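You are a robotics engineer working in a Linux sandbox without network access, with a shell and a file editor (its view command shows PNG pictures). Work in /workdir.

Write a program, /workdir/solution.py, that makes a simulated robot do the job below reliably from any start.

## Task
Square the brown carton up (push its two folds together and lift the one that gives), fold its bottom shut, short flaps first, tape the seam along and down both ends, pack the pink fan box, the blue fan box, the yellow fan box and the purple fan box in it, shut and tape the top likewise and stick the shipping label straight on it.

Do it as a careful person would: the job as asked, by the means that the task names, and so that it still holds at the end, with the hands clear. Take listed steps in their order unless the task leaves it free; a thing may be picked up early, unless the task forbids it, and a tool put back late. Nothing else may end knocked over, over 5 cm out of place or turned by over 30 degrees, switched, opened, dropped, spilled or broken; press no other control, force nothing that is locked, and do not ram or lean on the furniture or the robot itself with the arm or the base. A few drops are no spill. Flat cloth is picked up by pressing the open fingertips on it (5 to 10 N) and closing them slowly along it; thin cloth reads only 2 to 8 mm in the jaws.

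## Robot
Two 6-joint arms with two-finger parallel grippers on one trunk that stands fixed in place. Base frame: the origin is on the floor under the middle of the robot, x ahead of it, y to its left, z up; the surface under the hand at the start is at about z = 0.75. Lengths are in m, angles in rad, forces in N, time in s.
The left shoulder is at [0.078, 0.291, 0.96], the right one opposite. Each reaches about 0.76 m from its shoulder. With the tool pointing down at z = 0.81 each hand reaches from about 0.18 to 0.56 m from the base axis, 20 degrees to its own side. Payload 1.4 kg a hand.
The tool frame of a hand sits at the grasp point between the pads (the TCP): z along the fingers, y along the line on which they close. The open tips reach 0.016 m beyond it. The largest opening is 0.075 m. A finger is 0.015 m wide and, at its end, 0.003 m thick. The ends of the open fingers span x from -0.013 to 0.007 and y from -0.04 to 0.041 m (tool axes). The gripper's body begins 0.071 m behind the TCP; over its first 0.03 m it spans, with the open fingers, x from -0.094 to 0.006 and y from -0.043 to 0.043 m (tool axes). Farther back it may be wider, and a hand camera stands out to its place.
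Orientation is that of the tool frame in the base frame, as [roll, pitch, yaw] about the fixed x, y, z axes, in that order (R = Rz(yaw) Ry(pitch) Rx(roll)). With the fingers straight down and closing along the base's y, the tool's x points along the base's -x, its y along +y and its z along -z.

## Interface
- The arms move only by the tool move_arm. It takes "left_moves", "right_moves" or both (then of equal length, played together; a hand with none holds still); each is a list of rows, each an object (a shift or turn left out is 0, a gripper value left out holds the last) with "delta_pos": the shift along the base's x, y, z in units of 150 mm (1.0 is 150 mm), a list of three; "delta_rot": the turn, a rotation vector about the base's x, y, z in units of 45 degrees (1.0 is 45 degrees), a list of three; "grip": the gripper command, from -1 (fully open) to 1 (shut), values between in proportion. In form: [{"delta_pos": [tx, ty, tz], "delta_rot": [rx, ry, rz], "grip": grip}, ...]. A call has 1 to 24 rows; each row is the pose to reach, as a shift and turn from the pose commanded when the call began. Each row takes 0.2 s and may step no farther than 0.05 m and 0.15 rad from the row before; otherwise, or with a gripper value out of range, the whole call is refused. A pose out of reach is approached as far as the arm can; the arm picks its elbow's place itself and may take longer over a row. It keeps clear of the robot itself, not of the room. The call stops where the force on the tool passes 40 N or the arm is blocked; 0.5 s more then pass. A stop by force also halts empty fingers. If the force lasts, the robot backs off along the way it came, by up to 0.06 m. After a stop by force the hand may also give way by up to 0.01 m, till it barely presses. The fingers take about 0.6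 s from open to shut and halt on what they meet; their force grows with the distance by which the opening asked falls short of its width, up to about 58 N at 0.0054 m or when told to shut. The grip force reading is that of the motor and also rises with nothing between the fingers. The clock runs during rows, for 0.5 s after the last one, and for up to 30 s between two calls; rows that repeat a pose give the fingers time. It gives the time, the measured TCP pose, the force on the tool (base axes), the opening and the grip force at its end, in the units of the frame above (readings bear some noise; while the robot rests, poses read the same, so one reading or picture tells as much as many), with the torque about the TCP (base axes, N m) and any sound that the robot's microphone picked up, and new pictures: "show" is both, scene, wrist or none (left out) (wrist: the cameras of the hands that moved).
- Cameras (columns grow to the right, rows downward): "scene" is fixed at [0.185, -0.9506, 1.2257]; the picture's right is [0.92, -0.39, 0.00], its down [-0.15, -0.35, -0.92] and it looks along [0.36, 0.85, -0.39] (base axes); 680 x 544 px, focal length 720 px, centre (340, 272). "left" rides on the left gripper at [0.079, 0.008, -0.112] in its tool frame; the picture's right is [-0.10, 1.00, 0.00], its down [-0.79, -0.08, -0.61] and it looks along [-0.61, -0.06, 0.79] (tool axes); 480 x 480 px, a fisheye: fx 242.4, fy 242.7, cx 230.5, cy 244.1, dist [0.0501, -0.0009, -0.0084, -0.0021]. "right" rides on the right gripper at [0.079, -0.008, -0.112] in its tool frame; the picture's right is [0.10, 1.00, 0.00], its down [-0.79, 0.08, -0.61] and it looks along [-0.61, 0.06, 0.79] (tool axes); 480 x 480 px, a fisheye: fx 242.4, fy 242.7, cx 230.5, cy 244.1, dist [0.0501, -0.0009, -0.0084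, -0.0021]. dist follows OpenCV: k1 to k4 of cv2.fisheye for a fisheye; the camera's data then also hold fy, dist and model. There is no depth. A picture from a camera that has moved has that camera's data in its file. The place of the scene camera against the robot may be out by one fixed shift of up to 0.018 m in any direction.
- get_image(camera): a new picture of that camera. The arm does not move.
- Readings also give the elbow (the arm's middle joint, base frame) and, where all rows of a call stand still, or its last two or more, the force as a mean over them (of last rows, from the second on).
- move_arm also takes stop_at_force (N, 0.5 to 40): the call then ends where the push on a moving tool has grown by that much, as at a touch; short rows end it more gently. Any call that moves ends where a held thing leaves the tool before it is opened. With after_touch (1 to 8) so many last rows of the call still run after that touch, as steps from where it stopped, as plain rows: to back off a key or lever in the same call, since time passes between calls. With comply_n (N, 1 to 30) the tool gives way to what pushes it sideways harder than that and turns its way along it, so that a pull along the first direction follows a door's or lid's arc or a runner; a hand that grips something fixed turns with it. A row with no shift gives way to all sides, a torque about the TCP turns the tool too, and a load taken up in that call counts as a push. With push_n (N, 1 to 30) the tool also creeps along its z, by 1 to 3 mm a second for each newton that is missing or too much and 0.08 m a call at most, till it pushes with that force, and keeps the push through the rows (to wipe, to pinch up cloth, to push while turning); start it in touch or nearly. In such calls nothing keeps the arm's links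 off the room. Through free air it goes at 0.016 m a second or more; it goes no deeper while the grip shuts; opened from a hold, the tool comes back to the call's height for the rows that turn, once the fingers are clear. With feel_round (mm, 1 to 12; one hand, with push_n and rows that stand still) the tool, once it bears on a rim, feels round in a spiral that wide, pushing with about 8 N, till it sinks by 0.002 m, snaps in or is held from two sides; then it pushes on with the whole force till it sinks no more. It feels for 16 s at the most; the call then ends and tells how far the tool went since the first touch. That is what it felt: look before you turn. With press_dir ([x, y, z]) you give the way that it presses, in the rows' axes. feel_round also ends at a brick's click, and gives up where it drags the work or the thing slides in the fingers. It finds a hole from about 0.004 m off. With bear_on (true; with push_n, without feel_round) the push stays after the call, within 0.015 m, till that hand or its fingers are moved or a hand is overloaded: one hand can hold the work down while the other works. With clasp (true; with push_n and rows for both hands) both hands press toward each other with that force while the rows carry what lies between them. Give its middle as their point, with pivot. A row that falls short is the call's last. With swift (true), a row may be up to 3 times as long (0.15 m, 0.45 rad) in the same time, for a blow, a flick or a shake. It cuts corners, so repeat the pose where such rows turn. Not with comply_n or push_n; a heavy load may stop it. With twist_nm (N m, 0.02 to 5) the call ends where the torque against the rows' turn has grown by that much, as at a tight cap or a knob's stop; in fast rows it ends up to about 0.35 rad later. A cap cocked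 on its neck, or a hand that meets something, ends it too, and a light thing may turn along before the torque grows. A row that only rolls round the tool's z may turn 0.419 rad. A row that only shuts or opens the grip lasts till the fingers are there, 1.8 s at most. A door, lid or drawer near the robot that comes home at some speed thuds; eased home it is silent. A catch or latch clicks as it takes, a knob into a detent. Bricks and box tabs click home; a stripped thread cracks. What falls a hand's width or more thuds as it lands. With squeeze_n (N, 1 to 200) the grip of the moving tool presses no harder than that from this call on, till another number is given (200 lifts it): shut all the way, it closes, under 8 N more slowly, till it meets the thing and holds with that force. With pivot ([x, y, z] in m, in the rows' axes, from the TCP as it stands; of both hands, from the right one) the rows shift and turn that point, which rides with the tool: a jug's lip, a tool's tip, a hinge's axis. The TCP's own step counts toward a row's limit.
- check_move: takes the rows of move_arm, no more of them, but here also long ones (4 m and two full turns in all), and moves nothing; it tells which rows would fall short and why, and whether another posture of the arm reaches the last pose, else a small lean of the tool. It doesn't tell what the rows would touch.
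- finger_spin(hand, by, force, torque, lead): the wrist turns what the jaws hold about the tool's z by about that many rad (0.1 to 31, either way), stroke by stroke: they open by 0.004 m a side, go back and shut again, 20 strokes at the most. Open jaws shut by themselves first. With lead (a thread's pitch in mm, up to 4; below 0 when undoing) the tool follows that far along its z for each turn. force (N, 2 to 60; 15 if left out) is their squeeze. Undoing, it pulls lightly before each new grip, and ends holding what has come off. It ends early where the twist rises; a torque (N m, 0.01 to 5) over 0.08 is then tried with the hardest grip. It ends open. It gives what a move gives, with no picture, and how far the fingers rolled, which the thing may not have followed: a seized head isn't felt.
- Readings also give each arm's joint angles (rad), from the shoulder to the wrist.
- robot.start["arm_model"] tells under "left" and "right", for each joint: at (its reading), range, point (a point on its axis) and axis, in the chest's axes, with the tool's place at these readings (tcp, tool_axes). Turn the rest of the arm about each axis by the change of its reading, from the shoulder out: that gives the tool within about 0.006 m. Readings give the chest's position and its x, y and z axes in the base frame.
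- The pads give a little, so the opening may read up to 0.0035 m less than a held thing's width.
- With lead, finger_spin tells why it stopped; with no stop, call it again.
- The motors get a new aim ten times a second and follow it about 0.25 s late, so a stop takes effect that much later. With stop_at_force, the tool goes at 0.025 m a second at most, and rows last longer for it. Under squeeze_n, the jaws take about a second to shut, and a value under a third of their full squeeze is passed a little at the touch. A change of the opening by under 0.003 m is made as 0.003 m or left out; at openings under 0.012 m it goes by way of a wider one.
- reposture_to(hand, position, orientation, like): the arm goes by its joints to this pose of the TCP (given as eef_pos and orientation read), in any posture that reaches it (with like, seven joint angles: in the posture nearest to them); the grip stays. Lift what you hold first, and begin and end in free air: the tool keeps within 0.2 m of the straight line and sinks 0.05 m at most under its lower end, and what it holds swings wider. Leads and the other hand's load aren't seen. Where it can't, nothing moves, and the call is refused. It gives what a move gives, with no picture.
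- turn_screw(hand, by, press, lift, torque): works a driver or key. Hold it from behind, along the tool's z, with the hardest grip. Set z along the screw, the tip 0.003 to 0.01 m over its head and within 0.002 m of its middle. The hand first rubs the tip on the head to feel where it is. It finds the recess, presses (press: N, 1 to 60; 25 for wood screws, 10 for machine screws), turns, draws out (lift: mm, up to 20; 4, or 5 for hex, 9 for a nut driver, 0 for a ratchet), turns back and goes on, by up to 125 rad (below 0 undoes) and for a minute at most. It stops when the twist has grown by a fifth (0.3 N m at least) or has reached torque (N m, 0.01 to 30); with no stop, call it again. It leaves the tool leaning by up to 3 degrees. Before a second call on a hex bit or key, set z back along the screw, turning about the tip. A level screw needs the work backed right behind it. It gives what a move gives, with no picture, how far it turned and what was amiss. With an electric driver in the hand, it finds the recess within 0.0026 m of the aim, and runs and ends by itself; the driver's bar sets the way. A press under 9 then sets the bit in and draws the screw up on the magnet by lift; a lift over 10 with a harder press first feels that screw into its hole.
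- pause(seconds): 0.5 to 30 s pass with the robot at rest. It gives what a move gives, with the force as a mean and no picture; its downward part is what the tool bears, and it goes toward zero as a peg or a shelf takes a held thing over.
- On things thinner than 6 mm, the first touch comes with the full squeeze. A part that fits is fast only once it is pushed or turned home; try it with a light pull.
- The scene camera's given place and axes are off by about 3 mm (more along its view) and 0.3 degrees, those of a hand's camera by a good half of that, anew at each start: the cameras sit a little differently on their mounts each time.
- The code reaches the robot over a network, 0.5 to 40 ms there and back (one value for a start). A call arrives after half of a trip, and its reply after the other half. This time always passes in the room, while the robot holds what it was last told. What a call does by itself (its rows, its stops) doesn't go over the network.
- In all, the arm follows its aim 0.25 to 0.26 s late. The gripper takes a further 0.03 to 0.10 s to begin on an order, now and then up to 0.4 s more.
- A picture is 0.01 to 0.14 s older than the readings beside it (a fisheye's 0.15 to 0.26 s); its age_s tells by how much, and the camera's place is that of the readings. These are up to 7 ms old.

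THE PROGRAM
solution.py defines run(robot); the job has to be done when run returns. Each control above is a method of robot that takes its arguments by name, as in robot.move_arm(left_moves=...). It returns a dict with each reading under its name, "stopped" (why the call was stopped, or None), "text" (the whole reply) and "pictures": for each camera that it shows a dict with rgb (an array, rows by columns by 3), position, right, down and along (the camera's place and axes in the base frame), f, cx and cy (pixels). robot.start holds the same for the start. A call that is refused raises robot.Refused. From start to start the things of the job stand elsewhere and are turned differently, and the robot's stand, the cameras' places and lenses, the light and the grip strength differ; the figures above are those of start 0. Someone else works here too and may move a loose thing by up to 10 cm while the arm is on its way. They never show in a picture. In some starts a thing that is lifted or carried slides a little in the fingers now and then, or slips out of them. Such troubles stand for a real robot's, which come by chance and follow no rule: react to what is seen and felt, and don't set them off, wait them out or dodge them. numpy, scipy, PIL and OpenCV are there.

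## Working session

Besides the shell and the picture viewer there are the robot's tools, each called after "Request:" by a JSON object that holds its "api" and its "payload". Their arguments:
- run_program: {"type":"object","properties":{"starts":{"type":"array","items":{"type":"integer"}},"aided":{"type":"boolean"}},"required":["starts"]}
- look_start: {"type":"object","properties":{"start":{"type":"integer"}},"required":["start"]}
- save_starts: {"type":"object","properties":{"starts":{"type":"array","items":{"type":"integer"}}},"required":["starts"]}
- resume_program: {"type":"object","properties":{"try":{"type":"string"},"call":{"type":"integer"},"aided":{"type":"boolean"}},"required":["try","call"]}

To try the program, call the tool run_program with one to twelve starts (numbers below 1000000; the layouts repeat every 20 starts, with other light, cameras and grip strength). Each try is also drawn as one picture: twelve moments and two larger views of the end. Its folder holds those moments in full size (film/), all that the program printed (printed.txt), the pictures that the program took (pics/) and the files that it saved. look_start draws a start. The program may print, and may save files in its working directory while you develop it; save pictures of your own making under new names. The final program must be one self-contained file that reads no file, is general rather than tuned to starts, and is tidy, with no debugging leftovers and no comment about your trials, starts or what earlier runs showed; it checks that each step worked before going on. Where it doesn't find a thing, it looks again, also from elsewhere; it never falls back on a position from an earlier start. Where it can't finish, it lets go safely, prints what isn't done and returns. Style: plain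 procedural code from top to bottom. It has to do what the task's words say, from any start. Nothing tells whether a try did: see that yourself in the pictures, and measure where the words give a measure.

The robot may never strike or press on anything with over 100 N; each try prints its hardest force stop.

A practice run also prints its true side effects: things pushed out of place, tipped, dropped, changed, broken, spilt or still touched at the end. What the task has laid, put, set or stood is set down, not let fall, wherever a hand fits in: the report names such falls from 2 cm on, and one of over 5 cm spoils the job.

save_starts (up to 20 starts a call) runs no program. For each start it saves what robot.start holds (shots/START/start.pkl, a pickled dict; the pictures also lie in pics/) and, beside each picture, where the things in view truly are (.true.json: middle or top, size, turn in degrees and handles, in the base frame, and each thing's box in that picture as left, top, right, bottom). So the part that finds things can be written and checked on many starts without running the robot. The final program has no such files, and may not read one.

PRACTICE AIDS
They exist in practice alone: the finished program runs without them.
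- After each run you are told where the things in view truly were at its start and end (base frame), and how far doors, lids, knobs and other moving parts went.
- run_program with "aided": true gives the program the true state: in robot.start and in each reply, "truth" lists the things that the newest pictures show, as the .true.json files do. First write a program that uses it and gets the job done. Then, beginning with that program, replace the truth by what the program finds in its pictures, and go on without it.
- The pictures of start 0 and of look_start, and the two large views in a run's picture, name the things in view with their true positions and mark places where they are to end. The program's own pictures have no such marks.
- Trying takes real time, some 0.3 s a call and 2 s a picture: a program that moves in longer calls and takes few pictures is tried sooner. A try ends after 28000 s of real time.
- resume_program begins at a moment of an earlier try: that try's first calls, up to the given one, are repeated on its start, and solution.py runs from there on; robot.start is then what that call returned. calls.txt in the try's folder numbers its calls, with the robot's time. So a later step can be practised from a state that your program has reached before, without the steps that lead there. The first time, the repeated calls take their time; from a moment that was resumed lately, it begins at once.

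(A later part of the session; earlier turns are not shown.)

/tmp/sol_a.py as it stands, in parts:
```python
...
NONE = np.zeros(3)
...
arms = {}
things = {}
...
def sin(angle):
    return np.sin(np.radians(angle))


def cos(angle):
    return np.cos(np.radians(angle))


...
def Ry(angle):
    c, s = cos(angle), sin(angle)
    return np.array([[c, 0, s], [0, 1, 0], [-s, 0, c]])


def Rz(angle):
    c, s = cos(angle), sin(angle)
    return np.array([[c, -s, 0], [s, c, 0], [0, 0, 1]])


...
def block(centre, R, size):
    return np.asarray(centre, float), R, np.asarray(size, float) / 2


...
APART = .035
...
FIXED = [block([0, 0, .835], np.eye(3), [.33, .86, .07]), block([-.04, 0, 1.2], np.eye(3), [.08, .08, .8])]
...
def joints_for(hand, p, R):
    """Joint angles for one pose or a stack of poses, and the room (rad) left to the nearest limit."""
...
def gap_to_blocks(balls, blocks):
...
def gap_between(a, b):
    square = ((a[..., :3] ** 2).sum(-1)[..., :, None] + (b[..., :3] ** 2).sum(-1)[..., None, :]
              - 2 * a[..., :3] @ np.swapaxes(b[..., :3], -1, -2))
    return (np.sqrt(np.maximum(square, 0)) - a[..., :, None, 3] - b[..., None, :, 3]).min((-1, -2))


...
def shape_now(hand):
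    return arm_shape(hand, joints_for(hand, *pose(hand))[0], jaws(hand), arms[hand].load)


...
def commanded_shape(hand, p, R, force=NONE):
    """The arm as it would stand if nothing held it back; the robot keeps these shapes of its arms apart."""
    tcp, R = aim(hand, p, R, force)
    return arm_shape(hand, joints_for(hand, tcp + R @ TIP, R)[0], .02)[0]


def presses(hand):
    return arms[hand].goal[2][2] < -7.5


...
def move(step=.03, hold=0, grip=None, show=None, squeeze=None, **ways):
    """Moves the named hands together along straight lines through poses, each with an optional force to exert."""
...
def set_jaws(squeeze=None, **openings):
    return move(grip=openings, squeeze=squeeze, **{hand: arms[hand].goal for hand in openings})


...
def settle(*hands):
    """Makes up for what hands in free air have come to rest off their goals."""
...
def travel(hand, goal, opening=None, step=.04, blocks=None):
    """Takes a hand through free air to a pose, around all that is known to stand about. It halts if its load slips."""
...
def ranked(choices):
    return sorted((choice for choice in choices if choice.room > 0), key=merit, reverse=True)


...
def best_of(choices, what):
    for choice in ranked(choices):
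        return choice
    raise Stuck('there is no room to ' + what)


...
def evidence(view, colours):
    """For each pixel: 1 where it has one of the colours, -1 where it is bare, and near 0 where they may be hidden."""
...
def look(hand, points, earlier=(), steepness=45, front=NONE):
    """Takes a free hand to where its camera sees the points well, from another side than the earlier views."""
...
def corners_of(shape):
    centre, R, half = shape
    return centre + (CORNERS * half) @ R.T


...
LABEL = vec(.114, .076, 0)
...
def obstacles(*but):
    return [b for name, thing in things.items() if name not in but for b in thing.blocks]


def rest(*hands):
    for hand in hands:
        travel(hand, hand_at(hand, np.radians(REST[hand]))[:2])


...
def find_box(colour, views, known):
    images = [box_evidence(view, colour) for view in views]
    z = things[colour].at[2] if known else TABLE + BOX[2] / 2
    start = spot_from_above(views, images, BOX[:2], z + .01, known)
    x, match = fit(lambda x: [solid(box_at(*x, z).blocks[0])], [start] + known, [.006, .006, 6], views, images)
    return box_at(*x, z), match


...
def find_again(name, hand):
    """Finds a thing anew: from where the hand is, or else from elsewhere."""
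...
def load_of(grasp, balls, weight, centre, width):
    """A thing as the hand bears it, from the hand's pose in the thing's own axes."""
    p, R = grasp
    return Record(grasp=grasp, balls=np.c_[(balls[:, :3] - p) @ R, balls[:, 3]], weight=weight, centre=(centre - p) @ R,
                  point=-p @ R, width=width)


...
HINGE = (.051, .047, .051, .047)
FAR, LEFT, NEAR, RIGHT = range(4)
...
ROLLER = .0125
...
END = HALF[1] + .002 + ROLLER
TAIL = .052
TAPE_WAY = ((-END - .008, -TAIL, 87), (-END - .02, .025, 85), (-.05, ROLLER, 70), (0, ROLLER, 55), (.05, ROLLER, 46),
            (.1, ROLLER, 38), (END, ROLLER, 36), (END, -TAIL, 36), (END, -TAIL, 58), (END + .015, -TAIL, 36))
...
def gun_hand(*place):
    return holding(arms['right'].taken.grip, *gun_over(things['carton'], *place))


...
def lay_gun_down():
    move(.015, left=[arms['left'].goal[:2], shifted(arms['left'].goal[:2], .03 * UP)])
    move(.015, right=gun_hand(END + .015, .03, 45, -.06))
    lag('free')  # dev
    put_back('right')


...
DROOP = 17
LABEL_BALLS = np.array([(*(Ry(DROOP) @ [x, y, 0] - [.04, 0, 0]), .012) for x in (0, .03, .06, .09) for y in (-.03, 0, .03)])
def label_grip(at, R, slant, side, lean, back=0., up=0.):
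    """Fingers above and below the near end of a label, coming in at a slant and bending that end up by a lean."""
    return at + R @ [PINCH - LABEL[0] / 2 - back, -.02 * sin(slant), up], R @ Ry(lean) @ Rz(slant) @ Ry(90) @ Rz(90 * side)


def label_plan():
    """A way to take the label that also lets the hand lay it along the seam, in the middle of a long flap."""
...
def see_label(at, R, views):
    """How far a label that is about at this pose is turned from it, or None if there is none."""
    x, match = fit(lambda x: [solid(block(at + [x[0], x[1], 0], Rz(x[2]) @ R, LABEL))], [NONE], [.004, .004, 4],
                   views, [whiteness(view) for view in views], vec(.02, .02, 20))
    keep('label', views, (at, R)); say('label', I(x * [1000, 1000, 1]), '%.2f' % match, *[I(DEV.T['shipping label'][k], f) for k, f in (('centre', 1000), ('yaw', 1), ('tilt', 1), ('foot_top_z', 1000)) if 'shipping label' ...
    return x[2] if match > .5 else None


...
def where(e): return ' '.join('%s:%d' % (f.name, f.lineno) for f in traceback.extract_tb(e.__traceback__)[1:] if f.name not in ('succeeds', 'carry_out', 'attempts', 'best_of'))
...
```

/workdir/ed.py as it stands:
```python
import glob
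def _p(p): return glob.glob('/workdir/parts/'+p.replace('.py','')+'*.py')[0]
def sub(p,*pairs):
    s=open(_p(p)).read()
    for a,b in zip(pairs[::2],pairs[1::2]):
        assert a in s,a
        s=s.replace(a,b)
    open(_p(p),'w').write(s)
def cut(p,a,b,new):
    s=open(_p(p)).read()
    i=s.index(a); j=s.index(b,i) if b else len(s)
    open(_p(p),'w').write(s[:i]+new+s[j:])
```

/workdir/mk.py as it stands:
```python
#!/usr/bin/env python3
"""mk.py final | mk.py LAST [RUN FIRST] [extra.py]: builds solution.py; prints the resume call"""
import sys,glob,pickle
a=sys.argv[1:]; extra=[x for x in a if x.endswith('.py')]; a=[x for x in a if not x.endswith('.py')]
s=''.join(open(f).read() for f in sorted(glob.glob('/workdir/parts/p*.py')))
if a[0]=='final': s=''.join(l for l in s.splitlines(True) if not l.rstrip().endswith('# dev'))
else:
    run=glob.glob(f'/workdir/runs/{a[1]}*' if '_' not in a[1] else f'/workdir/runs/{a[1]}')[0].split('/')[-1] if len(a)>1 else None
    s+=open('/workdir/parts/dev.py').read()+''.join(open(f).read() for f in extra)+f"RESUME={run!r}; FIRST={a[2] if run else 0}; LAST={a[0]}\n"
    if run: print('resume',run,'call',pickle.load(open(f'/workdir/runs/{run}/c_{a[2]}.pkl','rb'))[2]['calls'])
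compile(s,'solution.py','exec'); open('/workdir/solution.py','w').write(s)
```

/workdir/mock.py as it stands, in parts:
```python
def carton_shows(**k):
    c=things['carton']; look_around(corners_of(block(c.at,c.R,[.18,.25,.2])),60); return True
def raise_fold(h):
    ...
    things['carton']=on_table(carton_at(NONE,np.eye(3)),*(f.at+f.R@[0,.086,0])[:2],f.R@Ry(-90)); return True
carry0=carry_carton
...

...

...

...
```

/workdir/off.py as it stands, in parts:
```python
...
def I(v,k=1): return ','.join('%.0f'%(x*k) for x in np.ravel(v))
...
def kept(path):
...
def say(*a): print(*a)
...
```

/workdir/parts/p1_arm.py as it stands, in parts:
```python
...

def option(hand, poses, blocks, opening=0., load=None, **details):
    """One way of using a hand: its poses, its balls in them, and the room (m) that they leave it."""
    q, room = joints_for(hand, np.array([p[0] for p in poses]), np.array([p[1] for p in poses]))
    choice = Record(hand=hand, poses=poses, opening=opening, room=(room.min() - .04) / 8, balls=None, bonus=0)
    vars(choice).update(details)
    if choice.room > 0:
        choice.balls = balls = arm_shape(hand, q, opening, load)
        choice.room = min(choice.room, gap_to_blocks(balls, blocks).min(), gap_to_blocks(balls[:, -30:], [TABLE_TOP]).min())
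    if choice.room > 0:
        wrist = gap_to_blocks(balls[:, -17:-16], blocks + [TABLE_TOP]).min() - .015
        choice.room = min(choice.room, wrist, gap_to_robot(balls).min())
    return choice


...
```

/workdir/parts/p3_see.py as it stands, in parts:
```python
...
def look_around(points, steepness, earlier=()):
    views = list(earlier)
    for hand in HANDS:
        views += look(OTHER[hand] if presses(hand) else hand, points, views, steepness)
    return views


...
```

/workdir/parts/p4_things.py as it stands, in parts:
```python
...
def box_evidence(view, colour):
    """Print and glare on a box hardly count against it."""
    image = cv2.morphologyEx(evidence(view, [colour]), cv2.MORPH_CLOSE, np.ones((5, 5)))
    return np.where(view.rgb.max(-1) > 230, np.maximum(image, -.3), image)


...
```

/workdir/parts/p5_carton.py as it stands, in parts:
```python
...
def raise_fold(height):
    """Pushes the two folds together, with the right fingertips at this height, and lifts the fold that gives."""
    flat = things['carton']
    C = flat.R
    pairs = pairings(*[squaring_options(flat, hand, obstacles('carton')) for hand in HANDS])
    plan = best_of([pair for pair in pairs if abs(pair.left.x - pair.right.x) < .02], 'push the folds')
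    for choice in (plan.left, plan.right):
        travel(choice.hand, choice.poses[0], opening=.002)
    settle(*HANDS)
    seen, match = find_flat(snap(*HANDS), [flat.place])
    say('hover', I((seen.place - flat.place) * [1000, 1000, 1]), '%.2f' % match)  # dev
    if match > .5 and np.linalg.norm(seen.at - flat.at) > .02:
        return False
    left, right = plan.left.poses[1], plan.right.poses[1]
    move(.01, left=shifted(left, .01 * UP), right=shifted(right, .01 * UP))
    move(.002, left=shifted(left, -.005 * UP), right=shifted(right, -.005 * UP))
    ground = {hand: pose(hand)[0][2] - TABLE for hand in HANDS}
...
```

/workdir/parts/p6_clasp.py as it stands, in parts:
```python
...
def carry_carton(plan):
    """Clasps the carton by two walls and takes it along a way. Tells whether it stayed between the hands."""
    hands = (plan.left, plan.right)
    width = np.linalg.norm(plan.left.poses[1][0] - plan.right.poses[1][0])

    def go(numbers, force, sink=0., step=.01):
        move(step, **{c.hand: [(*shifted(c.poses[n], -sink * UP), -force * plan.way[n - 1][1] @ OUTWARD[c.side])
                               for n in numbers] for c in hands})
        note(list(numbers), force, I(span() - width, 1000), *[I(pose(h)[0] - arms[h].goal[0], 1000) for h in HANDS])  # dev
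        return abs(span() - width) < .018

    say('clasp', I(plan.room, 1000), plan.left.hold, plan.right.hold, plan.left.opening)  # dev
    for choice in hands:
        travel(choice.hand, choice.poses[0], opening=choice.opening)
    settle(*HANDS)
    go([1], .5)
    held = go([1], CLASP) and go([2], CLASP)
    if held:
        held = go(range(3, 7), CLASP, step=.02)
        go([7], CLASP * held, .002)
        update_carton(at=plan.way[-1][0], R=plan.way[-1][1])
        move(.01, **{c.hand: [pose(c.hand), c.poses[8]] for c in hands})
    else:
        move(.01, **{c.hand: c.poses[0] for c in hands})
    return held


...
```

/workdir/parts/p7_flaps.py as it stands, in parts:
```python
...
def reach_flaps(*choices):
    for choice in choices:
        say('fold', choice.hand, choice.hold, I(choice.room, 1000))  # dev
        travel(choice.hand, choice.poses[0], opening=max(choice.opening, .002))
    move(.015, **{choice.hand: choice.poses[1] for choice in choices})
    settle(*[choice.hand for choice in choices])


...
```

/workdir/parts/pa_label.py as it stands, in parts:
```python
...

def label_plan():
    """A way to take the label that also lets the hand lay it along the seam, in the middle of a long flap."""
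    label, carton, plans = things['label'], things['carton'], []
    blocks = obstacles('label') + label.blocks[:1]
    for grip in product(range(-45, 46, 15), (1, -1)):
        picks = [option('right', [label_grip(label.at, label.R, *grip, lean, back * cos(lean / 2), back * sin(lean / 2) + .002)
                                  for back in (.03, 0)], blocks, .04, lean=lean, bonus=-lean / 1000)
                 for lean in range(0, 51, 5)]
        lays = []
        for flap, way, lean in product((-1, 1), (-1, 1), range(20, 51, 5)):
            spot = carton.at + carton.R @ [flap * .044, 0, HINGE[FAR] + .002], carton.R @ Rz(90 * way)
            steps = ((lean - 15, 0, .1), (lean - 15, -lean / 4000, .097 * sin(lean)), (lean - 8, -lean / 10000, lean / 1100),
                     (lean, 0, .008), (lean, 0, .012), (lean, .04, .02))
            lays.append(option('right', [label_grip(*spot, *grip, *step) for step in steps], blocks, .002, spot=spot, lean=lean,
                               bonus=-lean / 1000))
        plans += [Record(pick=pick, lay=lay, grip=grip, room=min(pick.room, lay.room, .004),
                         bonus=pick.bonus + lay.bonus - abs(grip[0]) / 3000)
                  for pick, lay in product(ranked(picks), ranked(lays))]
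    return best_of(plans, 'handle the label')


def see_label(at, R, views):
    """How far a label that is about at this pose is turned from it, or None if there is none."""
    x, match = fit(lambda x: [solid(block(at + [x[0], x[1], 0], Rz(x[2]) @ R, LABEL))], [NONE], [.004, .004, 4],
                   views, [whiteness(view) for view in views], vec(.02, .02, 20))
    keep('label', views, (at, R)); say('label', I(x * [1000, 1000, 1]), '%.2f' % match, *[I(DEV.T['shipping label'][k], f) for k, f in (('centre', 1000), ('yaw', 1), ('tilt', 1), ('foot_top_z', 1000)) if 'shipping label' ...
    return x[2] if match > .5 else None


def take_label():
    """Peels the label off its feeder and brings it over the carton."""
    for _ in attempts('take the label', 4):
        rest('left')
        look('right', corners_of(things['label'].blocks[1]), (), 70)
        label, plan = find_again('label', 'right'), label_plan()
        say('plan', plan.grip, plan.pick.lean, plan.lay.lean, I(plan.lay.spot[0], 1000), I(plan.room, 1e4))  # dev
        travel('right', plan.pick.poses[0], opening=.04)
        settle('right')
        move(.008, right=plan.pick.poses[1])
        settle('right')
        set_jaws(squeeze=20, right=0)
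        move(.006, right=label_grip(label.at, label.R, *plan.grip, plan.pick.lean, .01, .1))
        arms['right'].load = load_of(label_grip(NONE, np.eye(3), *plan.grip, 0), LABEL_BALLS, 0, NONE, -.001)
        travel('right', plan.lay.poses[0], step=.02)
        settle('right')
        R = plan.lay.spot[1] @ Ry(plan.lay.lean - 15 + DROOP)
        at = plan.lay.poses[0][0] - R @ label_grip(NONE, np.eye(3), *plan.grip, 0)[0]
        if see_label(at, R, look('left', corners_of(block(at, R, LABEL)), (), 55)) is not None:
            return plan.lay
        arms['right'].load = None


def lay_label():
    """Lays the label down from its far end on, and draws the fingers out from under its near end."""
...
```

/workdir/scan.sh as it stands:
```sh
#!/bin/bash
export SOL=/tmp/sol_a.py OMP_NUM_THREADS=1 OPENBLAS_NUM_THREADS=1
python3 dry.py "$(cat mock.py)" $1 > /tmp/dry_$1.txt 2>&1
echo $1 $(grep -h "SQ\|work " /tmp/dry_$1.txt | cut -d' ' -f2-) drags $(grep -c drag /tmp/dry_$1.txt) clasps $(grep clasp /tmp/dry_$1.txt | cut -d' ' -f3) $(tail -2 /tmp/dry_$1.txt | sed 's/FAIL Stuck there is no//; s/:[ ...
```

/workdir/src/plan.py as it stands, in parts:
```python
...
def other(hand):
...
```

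```bash
cd /workdir; python3 - <<'E'
from ed import *
cut('pa',"def label_plan():","def see_label(",'''def laying_options(grip):
    """Ways to lay the label along the seam, in the middle of a long flap."""
    carton, blocks = things['carton'], obstacles('label') + things['label'].blocks[:1]
    for flap, way, lean in product((-1, 1), (-1, 1), range(20, 51, 5)):
        spot = carton.at + carton.R @ [flap * .041, 0, HINGE[FAR] + .002], carton.R @ Rz(90 * way)
        steps = ((lean - 15, 0, .1), (lean - 15, -lean / 4000, .097 * sin(lean)), (lean - 8, -lean / 10000, lean / 1100),
                 (lean, 0, .008), (lean, 0, .012), (lean, .04, .02))
        yield option('right', [label_grip(*spot, *grip, *step) for step in steps], blocks, .002, spot=spot, lean=lean,
                     bonus=-lean / 1000)


def peeling_options(label):
    """Ways to take the label that also let the hand lay it."""
    others = obstacles('label')
    for grip in product(range(-45, 46, 15), (1, -1)):
        for lay, lean in product(ranked(laying_options(grip))[:1], range(0, 51, 5)):
            poses = [label_grip(label.at, label.R, *grip, lean, back * cos(lean / 2), back * sin(lean / 2) + .002) for back in (.03, 0)]
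            pick = option('right', poses, others + label.blocks[:1], .04, lean=lean, grip=grip)
            if pick.room > 0:
                pick.room = min(pick.room, lay.room, .004)
                pick.bonus = lay.bonus - lean / 1000 - abs(grip[0]) / 3000 + min(*gap_to_blocks(pick.balls, others), .02)
                yield pick


''')
cut('pa',"        label, plan = find_again(","        arms['right'].load = None\n\n\ndef lay_label",'''        label = find_again('label', 'right')
        pick = best_of(peeling_options(label), 'handle the label')
        travel('right', pick.poses[0], opening=.04)
        settle('right')
        move(.008, right=pick.poses[1])
        settle('right')
        set_jaws(squeeze=20, right=0)
        move(.006, right=label_grip(label.at, label.R, *pick.grip, pick.lean, .01, .1))
        grasp = label_grip(NONE, np.eye(3), *pick.grip, 0)
        arms['right'].load = load_of(grasp, LABEL_BALLS, 0, NONE, -.001)
        planned = ranked(laying_options(pick.grip))
        carton_shows()
        lay = (ranked(laying_options(pick.grip)) + planned)[0]
        say('plan', pick.grip, pick.lean, lay.lean, I(lay.spot[0], 1000), I(lay.spot[0] - planned[0].spot[0], 1000), I(gap_to_blocks(pick.balls, obstacles('label')), 1000))  # dev
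        travel('right', lay.poses[0], step=.02)
        settle('right')
        R = lay.spot[1] @ Ry(lay.lean - 15 + DROOP)
        at = lay.poses[0][0] - R @ grasp[0]
        if see_label(at, R, look('left', corners_of(block(at, R, LABEL)), (), 55)) is not None:
            return lay
''')
sub('p3',"OTHER[hand] if presses(hand) else hand","OTHER[hand] if presses(hand) or arms[hand].load else hand")
sub('p4','''    """Print and glare on a box hardly count against it."""
    image = cv2.morphologyEx(evidence(view, [colour]), cv2.MORPH_CLOSE, np.ones((5, 5)))
''','''    """Print and glare on a box hardly count against it. Overexposed, the blue one looks cyan."""
    cyan = (view.rgb[..., 1:].min(-1) > 225) & (view.rgb[..., 2] > 245) & (view.rgb[..., 0] < .82 * view.rgb[..., 1])
    image = np.where(cyan & (colour == 'blue'), np.float32(1), evidence(view, [colour]))
    image = cv2.morphologyEx(image, cv2.MORPH_CLOSE, np.ones((5, 5)))
''')
sub('p1','''def option(hand, poses,''','''def take_places(*choices):
    """Takes hands to their first poses, one after the other. Where the second stands in the way, it goes aside first."""
    if len(choices) > 1 and gap_between(choices[0].balls[0], shape_now(choices[1].hand)[0]) < APART + .02:
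        rest(choices[1].hand)
    for choice in choices:
        travel(choice.hand, choice.poses[0], opening=max(choice.opening, .002))


def option(hand, poses,''')
sub('p5','''    for choice in (plan.left, plan.right):
        travel(choice.hand, choice.poses[0], opening=.002)
''','''    take_places(plan.left, plan.right)
''')
sub('p6','''    for choice in hands:
        travel(choice.hand, choice.poses[0], opening=choice.opening)
''','''    take_places(*hands)
''')
sub('p7','''    for choice in choices:
        say('fold', choice.hand, choice.hold, I(choice.room, 1000))  # dev
        travel(choice.hand, choice.poses[0], opening=max(choice.opening, .002))
''','''    for choice in choices: say('fold', choice.hand, choice.hold, I(choice.room, 1000))  # dev
    take_places(*choices)
''')
E
./mk.py 15; cat > e7.py <<'E'
from off import *
K=kept('runs/073_start185/k0424_blue.pkl')
for n in (1,2): t,m=find_box('blue',K.views[:n],[things['blue'].place]); print(t.place,m)
for run in ('072_start162','073_start183','073_start186','073_start188'):
    K=kept(sorted(glob.glob(f'runs/{run}/k*inhand.pkl'))[0]); o=[]
    for pl in ((END,ROLLER,36),(END,-TAIL,36),TAPE_WAY[-1],(END+.015,.03,45,-.06),(END+.015,.03,55,-.06),(END+.015,.03,55,-.04),(END+.015,.03,62,-.06)):
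        B=commanded_shape('right',*gun_hand(*pl))[None]; o.append(I([gap_to_blocks(B[:,:-2],FIXED[1:])[0]*1000,joints_for('right',*gun_hand(*pl))[1]*100]))
    print(run,I(things['carton'].at,1000),things['carton'].angle//1,*o)
for s in (197,191):
    K=kept(sorted(glob.glob(f'runs/073_start{s}/k*_label.pkl'))[0])
    for p in ranked(peeling_options(things['label']))[:3]: print(s,p.grip,p.lean,gap_to_blocks(p.balls,obstacles('label')),ranked(laying_options(p.grip))[0].lean)
E
python3 e7.py
```

```text
[  0.419   0.151 -15.718] 0.82129014
[  0.419   0.151 -15.397] 0.7773632
072_start162 365,-158,887 31.0 30,31 30,31 23,29 -8,27 14,37 33,42 32,46
073_start183 395,-43,887 51.0 7,55 7,55 -3,52 -17,52 18,67 31,71 44,79
073_start186 396,-161,887 38.0 38,43 37,43 30,41 9,38 38,52 54,57 64,64
073_start188 395,-161,887 40.0 40,51 39,51 28,48 4,41 38,54 50,61 68,66
197 (15, -1) 20 [0.026 0.026] 20
197 (30, -1) 15 [0.018 0.019] 20
197 (30, -1) 20 [0.028 0.025] 20
191 (30, -1) 15 [0.025 0.032] 20
191 (30, -1) 20 [0.025 0.037] 20
191 (30, -1) 10 [0.01 0.02] 20
```

```bash
cd /workdir; python3 - <<'E'
from ed import *
sub('p8',"gun_hand(END + .015, .03, 45, -.06)","gun_hand(END + .015, .03, 55, -.055)")
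E
./mk.py 15; cp solution.py /tmp/sol_a.py; echo 3 16 1 2 | xargs -P2 -n1 ./scan.sh;  grep -h "TROUBLE\| plan" /tmp/dry_{3,16,1,2}.txt | cut -c1-200
```

```text
3 work 40,-4,50 12,90,50,-66,-29 SQ 7 drags 0 clasps 9 18 20 8 #496 END t=1053
16 work 37,-16,32 71,49,-12,77,-7 SQ 9 drags 0 clasps 14 9 11 10 2 10 #495 END t=1062
1 work 37,-16,32 -16,6,116,70,21 SQ 11 drags 0 clasps 32 30 12 10 15 15 10 #500 END t=1077
2 work 37,-16,32 -20,55,182,237,77 SQ 11 drags 1 clasps 21 30 12 11 15 10 15 #527 END t=1127
#438 plan (15, -1) 25 20 426,-14,856 0,0,0 36,18
#437 plan (-30, 1) 40 35 404,-138,856 0,0,0 9,1
#442 plan (30, -1) 15 20 404,-138,856 0,0,0 2,17
#468 plan (45, -1) 5 25 404,-138,856 0,0,0 1,0
```

Request:
{"api": "run_program", "payload": {"starts": [200,201,202,204,207,209,213,214,216,218,211,210], "aided": true}}

```text
start 200: the program ran to its end; ended at 1582 s after 782 calls; force stops 0; side effects: none; picture: runs/074_start200/film.png
truly, at the start (base frame, m): brown carton middle [0.32, -0.072, 0.752], turned -89.0 degrees; pink fan box middle [0.319, 0.108, 0.77], turned -3.0 degrees; brown carton inside top [0.275, -0.072, 0.838], turned -89.0 degrees; blue fan box middle [0.286, 0.208, 0.77], turned -5.0 degrees; yellow fan box middle [0.575, 0.018, 0.77], turned 71.0 degrees; purple fan box middle [0.529, 0.16, 0.77], turned 161.0 degrees; shipping label middle [0.677, -0.366, 0.825], turned -119.0 degrees; brown carton back wall middle [0.321, -0.242, 0.762], turned to 178.0 degrees (shut 90.0, open 0.0); brown carton left wall middle [0.319, -0.037, 0.759], turned to 2.0 degrees (shut 90.0, open 0.0); brown carton front bottom flap middle [0.226, -0.073, 0.752], turned to 0.0 degrees (shut 90.0, open 0.0); brown carton left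 bottom flap middle [0.229, -0.038, 0.759], turned to 0.0 degrees (shut 90.0, open 0.0); brown carton back bottom flap middle [0.228, -0.243, 0.762], turned to 0.0 degrees (shut 90.0, open 0.0); brown carton front top flap middle [0.413, -0.071, 0.752], turned to 0.0 degrees (shut 90.0, open 0.0); brown carton left top flap middle [0.409, -0.036, 0.759], turned to 0.0 degrees (shut 90.0, open 0.0); brown carton back top flap middle [0.415, -0.241, 0.762], turned to 0.0 degrees (shut 90.0, open 0.0); brown carton right wall middle [0.322, -0.277, 0.755], turned to 2.0 degrees (shut 90.0, open 0.0)
truly, at the end (base frame, m): brown carton middle [0.354, -0.187, 0.802], turned 121.0 degrees; blue fan box middle [0.442, -0.171, 0.777], turned 31.0 degrees; purple fan box middle [0.443, -0.176, 0.817], turned 31.0 degrees; shipping label middle [0.677, -0.366, 0.825], turned -119.0 degrees; red tape gun middle [0.593, -0.498, 0.796], turned 112.0 degrees; white test fan middle [0.548, -0.76, 0.804], turned -180.0 degrees; brown carton right top flap middle [0.386, -0.071, 0.849], turned to 90.2 degrees (shut 90.0, open 0.0); brown carton right wall middle [0.363, -0.035, 0.802], turned to 87.7 degrees (shut 90.0, open 0.0); brown carton back top flap middle [0.469, -0.109, 0.879], turned to 53.4 degrees (shut 90.0, open 0.0); label feeder middle [0.7, -0.379, 0.787], turned -119.0 degrees; pink test fan middle [0.548, -0.836, 0.804], turned -180.0 degrees; small purple plug middle [0.407, -0.764, 0.754], turned 0.0 degrees; brown carton front top flap middle [0.381, -0.171, 0.883], turned to 46.8 degrees (shut 90.0, open 0.0); small white plug middle [0.363, -0.764, 0.754], turned 0.0 degrees; brown carton back wall middle [0.498, -0.091, 0.802], turned to 92.3 degrees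 (shut 90.0, open 0.0); small black plug middle [0.319, -0.764, 0.754], turned 0.0 degrees
truly, parts that move: brown carton back wall turns from 90 (shut) to 0 (open) degrees: 178 at the start, 45 to 178 on the way, 92.3 at the end; brown carton left wall turns from 90 (shut) to 0 (open) degrees: 2 at the start, 2 to 135 on the way, 87.7 at the end; brown carton front bottom flap turns from 90 (shut) to 0 (open) degrees: 0 at the start, -2 to 90.3 on the way, 90 at the end; brown carton left bottom flap turns from 90 (shut) to 0 (open) degrees: 0 at the start, 0 to 148.2 on the way, 89.7 at the end; brown carton back bottom flap turns from 90 (shut) to 0 (open) degrees: 0 at the start, -1.8 to 90.5 on the way, 90 at the end; brown carton front top flap turns from 90 (shut) to 0 (open) degrees: 0 at the start, -107 to 90.3 on the way, 46.8 at the end; brown carton left top flap turns from 90 (shut) to 0 (open) degrees: 0 at the start, 0 to 97.5 on the way, 88.8 at the end; brown carton back top flap turns from 90 (shut) to 0 (open) degrees: 0 at the start, -0.6 to 90.3 on the way, 53.4 at the end
Trouble: there is no room to move the gun
Trouble: failed to find the gun
Trouble: there is no room to move the gun
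Trouble: there is no room to move the gun
Trouble: failed to find the gun

start 201: the program ran to its end; ended at 1864 s after 975 calls; force stops 0; side effects: none; picture: runs/074_start201/film.png
truly, at the start (base frame, m): brown carton middle [0.325, -0.045, 0.752], turned -90.0 degrees; pink fan box middle [0.378, 0.146, 0.77], turned 169.0 degrees; brown carton inside top [0.28, -0.045, 0.838], turned -90.0 degrees; blue fan box middle [0.258, 0.155, 0.77], turned -100.0 degrees; yellow fan box middle [0.549, 0.119, 0.77], turned 55.0 degrees; purple fan box middle [0.445, 0.235, 0.77], turned 3.0 degrees; shipping label middle [0.58, -0.33, 0.825], turned -90.0 degrees; brown carton back wall middle [0.325, -0.215, 0.762], turned to 178.0 degrees (shut 90.0, open 0.0); brown carton back bottom flap middle [0.231, -0.215, 0.762], turned to 0.0 degrees (shut 90.0, open 0.0); brown carton right wall middle [0.325, -0.25, 0.755], turned to 2.0 degrees (shut 90.0, open 0.0); brown carton left wall middle [0.325, -0.01, 0.759], turned to 2.0 degrees (shut 90.0, open 0.0); brown carton front bottom flap middle [0.231, -0.045, 0.752], turned to 0.0 degrees (shut 90.0, open 0.0); brown carton back top flap middle [0.419, -0.215, 0.762], turned to 0.0 degrees (shut 90.0, open 0.0); brown carton right bottom flap middle [0.235, -0.25, 0.755], turned to -0.0 degrees (shut 90.0, open 0.0); brown carton left bottom flap middle [0.235, -0.01, 0.759], turned to 0.0 degrees (shut 90.0, open 0.0); brown carton front top flap middle [0.419, -0.045, 0.752], turned to 0.0 degrees (shut 90.0, open 0.0)
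truly, at the end (base frame, m): brown carton middle [0.301, -0.213, 0.802], turned 123.0 degrees; shipping label middle [0.482, -0.346, 0.75], turned -132.0 degrees; brown carton right top flap middle [0.33, -0.096, 0.849], turned to 90.2 degrees (shut 90.0, open 0.0); brown carton right wall middle [0.305, -0.061, 0.802], turned to 87.7 degrees (shut 90.0, open 0.0); brown carton back top flap middle [0.406, -0.137, 0.853], turned to 90.2 degrees (shut 90.0, open 0.0); red tape gun middle [0.363, -0.477, 0.779], turned 12.0 degrees; brown carton front top flap middle [0.337, -0.19, 0.853], turned to 90.1 degrees (shut 90.0, open 0.0); brown carton back wall middle [0.443, -0.113, 0.802], turned to 92.3 degrees (shut 90.0, open 0.0); brown carton left top flap middle [0.413, -0.23, 0.849], turned to 89.9 degrees (shut 90.0, open 0.0); brown carton left wall middle [0.438, -0.265, 0.802], turned to 87.7 degrees (shut 90.0, open 0.0); brown carton front bottom flap middle [0.337, -0.19, 0.752], turned to 90.0 degrees (shut 90.0, open 0.0); label feeder middle [0.606, -0.33, 0.787], turned -90.0 degrees; small white plug middle [0.313, -0.714, 0.754], turned 0.0 degrees; small purple plug middle [0.357, -0.714, 0.754], turned 0.0 degrees; small black plug middle [0.269, -0.714, 0.754], turned 0.0 degrees; white test fan middle [0.498, -0.71, 0.804], turned -180.0 degrees
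truly, parts that move: brown carton back wall turns from 90 (shut) to 0 (open) degrees: 178 at the start, 45 to 178 on the way, 92.3 at the end; brown carton back bottom flap turns from 90 (shut) to 0 (open) degrees: 0 at the start, 0 to 90.5 on the way, 90 at the end; brown carton right wall turns from 90 (shut) to 0 (open) degrees: 2 at the start, 2 to 135 on the way, 87.7 at the end; brown carton left wall turns from 90 (shut) to 0 (open) degrees: 2 at the start, 2 to 135 on the way, 87.7 at the end; brown carton front bottom flap turns from 90 (shut) to 0 (open) degrees: 0 at the start, 0 to 90.4 on the way, 90 at the end; brown carton back top flap turns from 90 (shut) to 0 (open) degrees: 0 at the start, -0.8 to 90.3 on the way, 90.2 at the end; brown carton right bottom flap turns from 90 (shut) to 0 (open) degrees: -0 at the start, -0.1 to 163.5 on the way, 89.7 at the end; brown carton left bottom flap turns from 90 (shut) to 0 (open) degrees: 0 at the start, 0 to 149.3 on the way, 89.7 at the end
Trouble: there is no clear way for the right hand
Trouble: failed to find the label
Trouble: failed to find the label

start 202: the program ran to its end; ended at 1871 s after 908 calls; force stops 0; side effects: none; picture: runs/074_start202/film.png
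truly, at the start (base frame, m): brown carton middle [0.31, -0.072, 0.752], turned -82.0 degrees; pink fan box middle [0.347, 0.12, 0.77], turned 3.0 degrees; brown carton inside top [0.266, -0.078, 0.838], turned -82.0 degrees; blue fan box middle [0.339, 0.217, 0.77], turned 24.0 degrees; yellow fan box middle [0.508, 0.211, 0.77], turned -56.0 degrees; purple fan box middle [0.611, 0.206, 0.77], turned -84.0 degrees; shipping label middle [0.587, -0.285, 0.825], turned -85.0 degrees; brown carton left bottom flap middle [0.216, -0.05, 0.759], turned to 0.0 degrees (shut 90.0, open 0.0); brown carton left wall middle [0.305, -0.037, 0.759], turned to 2.0 degrees (shut 90.0, open 0.0); brown carton front bottom flap middle [0.217, -0.085, 0.752], turned to 0.0 degrees (shut 90.0, open 0.0); brown carton left top flap middle [0.394, -0.025, 0.759], turned to 0.0 degrees (shut 90.0, open 0.0); brown carton front top flap middle [0.403, -0.059, 0.752], turned to 0.0 degrees (shut 90.0, open 0.0); brown carton back wall middle [0.334, -0.24, 0.762], turned to 178.0 degrees (shut 90.0, open 0.0); brown carton back bottom flap middle [0.241, -0.253, 0.762], turned to 0.0 degrees (shut 90.0, open 0.0); brown carton right bottom flap middle [0.249, -0.288, 0.755], turned to -0.0 degrees (shut 90.0, open 0.0); brown carton right wall middle [0.339, -0.275, 0.755], turned to 2.0 degrees (shut 90.0, open 0.0)
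truly, at the end (base frame, m): brown carton middle [0.287, -0.128, 0.802], turned 103.0 degrees; shipping label middle [0.417, -0.157, 0.855], turned -61.0 degrees; brown carton right top flap middle [0.354, -0.028, 0.849], turned to 89.9 degrees (shut 90.0, open 0.0); brown carton back top flap middle [0.412, -0.092, 0.853], turned to 90.1 degrees (shut 90.0, open 0.0); brown carton front top flap middle [0.329, -0.118, 0.853], turned to 90.1 degrees (shut 90.0, open 0.0); brown carton right wall middle [0.343, 0.014, 0.802], turned to 87.7 degrees (shut 90.0, open 0.0); red tape gun middle [0.502, -0.479, 0.779], turned 20.0 degrees; brown carton back wall middle [0.454, -0.082, 0.802], turned to 92.3 degrees (shut 90.0, open 0.0); brown carton left top flap middle [0.388, -0.182, 0.849], turned to 89.8 degrees (shut 90.0, open 0.0); brown carton left wall middle [0.399, -0.223, 0.802], turned to 87.7 degrees (shut 90.0, open 0.0); label feeder middle [0.613, -0.283, 0.787], turned -85.0 degrees; brown carton front bottom flap middle [0.329, -0.118, 0.752], turned to 90.0 degrees (shut 90.0, open 0.0); white test fan middle [0.548, -0.71, 0.804], turned -180.0 degrees; small purple plug middle [0.407, -0.714, 0.754], turned 0.0 degrees; small white plug middle [0.363, -0.714, 0.754], turned 0.0 degrees
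truly, parts that move: brown carton left bottom flap turns from 90 (shut) to 0 (open) degrees: 0 at the start, 0 to 148.6 on the way, 89.7 at the end; brown carton left wall turns from 90 (shut) to 0 (open) degrees: 2 at the start, 2 to 135 on the way, 87.7 at the end; brown carton front bottom flap turns from 90 (shut) to 0 (open) degrees: 0 at the start, 0 to 90.3 on the way, 90 at the end; brown carton left top flap turns from 90 (shut) to 0 (open) degrees: 0 at the start, 0 to 97.5 on the way, 89.8 at the end; brown carton front top flap turns from 90 (shut) to 0 (open) degrees: 0 at the start, -108.8 to 90.3 on the way, 90.1 at the end; brown carton back wall turns from 90 (shut) to 0 (open) degrees: 178 at the start, 45 to 178 on the way, 92.3 at the end; brown carton back bottom flap turns from 90 (shut) to 0 (open) degrees: 0 at the start, 0 to 90.5 on the way, 90 at the end; brown carton right bottom flap turns from 90 (shut) to 0 (open) degrees: -0 at the start, -0 to 162.8 on the way, 89.7 at the end
Trouble: failed to move the right arm
Trouble: there is no room to handle the label
Trouble: there is no room to handle the label

start 204: the program ran to its end; ended at 1713 s after 863 calls; force stops 0; side effects: ec label is still touched; picture: runs/074_start204/film.png
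truly, at the start (base frame, m): brown carton middle [0.428, 0.014, 0.752], turned -91.0 degrees; pink fan box middle [0.398, 0.213, 0.77], turned 1.0 degrees; brown carton inside top [0.384, 0.014, 0.838], turned -91.0 degrees; blue fan box middle [0.551, 0.2, 0.77], turned 2.0 degrees; yellow fan box middle [0.678, 0.098, 0.77], turned -98.0 degrees; purple fan box middle [0.611, 0.278, 0.77], turned 176.0 degrees; shipping label middle [0.774, -0.289, 0.825], turned -116.0 degrees; brown carton back bottom flap middle [0.332, -0.155, 0.762], turned to 0.0 degrees (shut 90.0, open 0.0); brown carton front bottom flap middle [0.334, 0.015, 0.752], turned to 0.0 degrees (shut 90.0, open 0.0); brown carton right bottom flap middle [0.335, -0.19, 0.755], turned to -0.0 degrees (shut 90.0, open 0.0); brown carton left bottom flap middle [0.339, 0.05, 0.759], turned to 0.0 degrees (shut 90.0, open 0.0); brown carton back wall middle [0.426, -0.156, 0.762], turned to 178.0 degrees (shut 90.0, open 0.0); brown carton right wall middle [0.425, -0.192, 0.755], turned to 2.0 degrees (shut 90.0, open 0.0); brown carton left wall middle [0.429, 0.049, 0.759], turned to 2.0 degrees (shut 90.0, open 0.0); brown carton back top flap middle [0.52, -0.158, 0.762], turned to 0.0 degrees (shut 90.0, open 0.0); brown carton front top flap middle [0.522, 0.012, 0.752], turned to 0.0 degrees (shut 90.0, open 0.0)
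truly, at the end (base frame, m): brown carton middle [0.344, -0.219, 0.802], turned 131.0 degrees; shipping label middle [0.396, -0.293, 0.935], turned -130.0 degrees; brown carton back top flap middle [0.439, -0.13, 0.853], turned to 90.2 degrees (shut 90.0, open 0.0); brown carton right top flap middle [0.358, -0.1, 0.849], turned to 90.4 degrees (shut 90.0, open 0.0); brown carton front top flap middle [0.377, -0.191, 0.853], turned to 90.1 degrees (shut 90.0, open 0.0); brown carton left top flap middle [0.459, -0.221, 0.849], turned to 90.0 degrees (shut 90.0, open 0.0); brown carton back wall middle [0.472, -0.102, 0.802], turned to 92.0 degrees (shut 90.0, open 0.0); brown carton right wall middle [0.329, -0.068, 0.802], turned to 88.0 degrees (shut 90.0, open 0.0); brown carton left wall middle [0.488, -0.253, 0.802], turned to 88.0 degrees (shut 90.0, open 0.0); brown carton front bottom flap middle [0.377, -0.191, 0.752], turned to 90.0 degrees (shut 90.0, open 0.0); red tape gun middle [0.503, -0.364, 0.779], turned 17.0 degrees
truly, parts that move: brown carton back bottom flap turns from 90 (shut) to 0 (open) degrees: 0 at the start, 0 to 90.6 on the way, 90 at the end; brown carton front bottom flap turns from 90 (shut) to 0 (open) degrees: 0 at the start, 0 to 90.4 on the way, 90 at the end; brown carton right bottom flap turns from 90 (shut) to 0 (open) degrees: -0 at the start, -0 to 168.6 on the way, 89.7 at the end; brown carton left bottom flap turns from 90 (shut) to 0 (open) degrees: 0 at the start, 0 to 142.5 on the way, 89.8 at the end; brown carton back wall turns from 90 (shut) to 0 (open) degrees: 178 at the start, 45 to 178 on the way, 92 at the end; brown carton right wall turns from 90 (shut) to 0 (open) degrees: 2 at the start, 2 to 135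 on the way, 88 at the end; brown carton left wall turns from 90 (shut) to 0 (open) degrees: 2 at the start, 2 to 135 on the way, 88 at the end; brown carton back top flap turns from 90 (shut) to 0 (open) degrees: 0 at the start, -0.9 to 90.3 on the way, 90.2 at the end
Trouble: there is no clear way for the right hand
Trouble: failed to find the label
Trouble: failed to find the label

start 207: the program ran to its end; ended at 1503 s after 742 calls; force stops 0; side effects: none; picture: runs/074_start207/film.png
truly, at the start (base frame, m): brown carton middle [0.376, -0.057, 0.752], turned -81.0 degrees; pink fan box middle [0.394, 0.149, 0.77], turned 171.0 degrees; brown carton inside top [0.331, -0.064, 0.838], turned -81.0 degrees; blue fan box middle [0.352, 0.269, 0.77], turned 172.0 degrees; yellow fan box middle [0.578, 0.167, 0.77], turned -1.0 degrees; purple fan box middle [0.614, -0.008, 0.77], turned -91.0 degrees; shipping label middle [0.702, -0.299, 0.825], turned -86.0 degrees; brown carton front bottom flap middle [0.283, -0.072, 0.752], turned to 0.0 degrees (shut 90.0, open 0.0); brown carton back bottom flap middle [0.309, -0.239, 0.762], turned to 0.0 degrees (shut 90.0, open 0.0); brown carton left bottom flap middle [0.281, -0.036, 0.759], turned to 0.0 degrees (shut 90.0, open 0.0); brown carton back wall middle [0.401, -0.225, 0.762], turned to 178.0 degrees (shut 90.0, open 0.0); brown carton left wall middle [0.37, -0.023, 0.759], turned to 2.0 degrees (shut 90.0, open 0.0); brown carton right bottom flap middle [0.318, -0.274, 0.755], turned to -0.0 degrees (shut 90.0, open 0.0); brown carton right wall middle [0.407, -0.26, 0.755], turned to 2.0 degrees (shut 90.0, open 0.0); brown carton left top flap middle [0.459,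 -0.009, 0.759], turned to 0.0 degrees (shut 90.0, open 0.0); brown carton front top flap middle [0.468, -0.043, 0.752], turned to 0.0 degrees (shut 90.0, open 0.0)
truly, at the end (base frame, m): brown carton middle [0.336, -0.225, 0.802], turned 130.0 degrees; brown carton inside top [0.402, -0.17, 0.758], turned 130.0 degrees; shipping label middle [0.367, -0.193, 0.855], turned -141.0 degrees; brown carton front top flap middle [0.369, -0.197, 0.853], turned to 90.2 degrees (shut 90.0, open 0.0); brown carton left top flap middle [0.449, -0.229, 0.849], turned to 89.9 degrees (shut 90.0, open 0.0); brown carton left wall middle [0.478, -0.261, 0.802], turned to 87.7 degrees (shut 90.0, open 0.0); small pink plug middle [0.325, -0.714, 0.754], turned 0.0 degrees; brown carton front bottom flap middle [0.369, -0.197, 0.752], turned to 90.0 degrees (shut 90.0, open 0.0); small black plug middle [0.369, -0.714, 0.754], turned 0.0 degrees; brown carton back top flap middle [0.432, -0.137, 0.853], turned to 90.0 degrees (shut 90.0, open 0.0); red tape gun middle [0.559, -0.481, 0.779], turned -10.0 degrees; brown carton right top flap middle [0.351, -0.105, 0.849], turned to 90.0 degrees (shut 90.0, open 0.0); small white plug middle [0.413, -0.714, 0.754], turned 0.0 degrees; small purple plug middle [0.457, -0.714, 0.754], turned 0.0 degrees; brown carton right wall middle [0.323, -0.073, 0.802], turned to 87.7 degrees (shut 90.0, open 0.0); brown carton back wall middle [0.465, -0.109, 0.802], turned to 92.3 degrees (shut 90.0, open 0.0)
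truly, parts that move: brown carton front bottom flap turns from 90 (shut) to 0 (open) degrees: 0 at the start, -3.9 to 90.4 on the way, 90 at the end; brown carton back bottom flap turns from 90 (shut) to 0 (open) degrees: 0 at the start, -3.6 to 90.5 on the way, 90 at the end; brown carton left bottom flap turns from 90 (shut) to 0 (open) degrees: 0 at the start, 0 to 148.6 on the way, 89.7 at the end; brown carton back wall turns from 90 (shut) to 0 (open) degrees: 178 at the start, 45 to 178 on the way, 92.3 at the end; brown carton left wall turns from 90 (shut) to 0 (open) degrees: 2 at the start, 2 to 135 on the way, 87.7 at the end; brown carton right bottom flap turns from 90 (shut) to 0 (open) degrees: -0 at the start, -0 to 164.9 on the way, 89.7 at the end; brown carton right wall turns from 90 (shut) to 0 (open) degrees: 2 at the start, 2 to 135 on the way, 87.7 at the end; brown carton left top flap turns from 90 (shut) to 0 (open) degrees: 0 at the start, 0 to 97.5 on the way, 89.9 at the end

start 209: the program ran to its end; ended at 1645 s after 815 calls; force stops 0; side effects: ec label is still touched; ec label does not stay where it was left; picture: runs/074_start209/film.png
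truly, at the start (base frame, m): brown carton middle [0.34, -0.085, 0.752], turned -68.0 degrees; pink fan box middle [0.429, 0.137, 0.77], turned 171.0 degrees; brown carton inside top [0.299, -0.102, 0.838], turned -68.0 degrees; blue fan box middle [0.276, 0.166, 0.77], turned -23.0 degrees; yellow fan box middle [0.56, 0.081, 0.77], turned -71.0 degrees; purple fan box middle [0.553, 0.249, 0.77], turned -45.0 degrees; shipping label middle [0.68, -0.322, 0.825], turned -119.0 degrees; brown carton left wall middle [0.327, -0.052, 0.759], turned to 2.0 degrees (shut 90.0, open 0.0); brown carton left bottom flap middle [0.244, -0.086, 0.759], turned to 0.0 degrees (shut 90.0, open 0.0); brown carton front bottom flap middle [0.253, -0.12, 0.752], turned to 0.0 degrees (shut 90.0, open 0.0); brown carton left top flap middle [0.411, -0.019, 0.759], turned to 0.0 degrees (shut 90.0, open 0.0); brown carton front top flap middle [0.427, -0.05, 0.752], turned to 0.0 degrees (shut 90.0, open 0.0); brown carton back wall middle [0.404, -0.243, 0.762], turned to 178.0 degrees (shut 90.0, open 0.0); brown carton back bottom flap middle [0.316, -0.278, 0.762], turned to 0.0 degrees (shut 90.0, open 0.0); brown carton back top flap middle [0.491, -0.208, 0.762], turned to 0.0 degrees (shut 90.0, open 0.0); brown carton right wall middle [0.417, -0.275, 0.755], turned to 2.0 degrees (shut 90.0, open 0.0)
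truly, at the end (base frame, m): brown carton middle [0.341, -0.223, 0.802], turned 130.0 degrees; shipping label middle [0.358, -0.412, 0.941], turned -136.0 degrees; brown carton front top flap middle [0.374, -0.196, 0.853], turned to 90.2 degrees (shut 90.0, open 0.0); brown carton left top flap middle [0.455, -0.226, 0.849], turned to 90.0 degrees (shut 90.0, open 0.0); red tape gun middle [0.386, -0.467, 0.779], turned 0.0 degrees; brown carton left wall middle [0.484, -0.258, 0.802], turned to 87.7 degrees (shut 90.0, open 0.0); brown carton right top flap middle [0.356, -0.104, 0.849], turned to 90.0 degrees (shut 90.0, open 0.0); brown carton back top flap middle [0.437, -0.135, 0.853], turned to 90.2 degrees (shut 90.0, open 0.0); brown carton front bottom flap middle [0.374, -0.196, 0.752], turned to 90.0 degrees (shut 90.0, open 0.0); brown carton right wall middle [0.327, -0.072, 0.802], turned to 87.7 degrees (shut 90.0, open 0.0); brown carton back wall middle [0.47, -0.107, 0.802], turned to 92.3 degrees (shut 90.0, open 0.0); label feeder middle [0.703, -0.334, 0.787], turned -119.0 degrees; small white plug middle [0.363, -0.714, 0.754], turned 0.0 degrees; small purple plug middle [0.407, -0.714, 0.754], turned 0.0 degrees; small pink plug middle [0.275, -0.714, 0.754], turned 0.0 degrees; white test fan middle [0.548, -0.71, 0.804], turned -180.0 degrees
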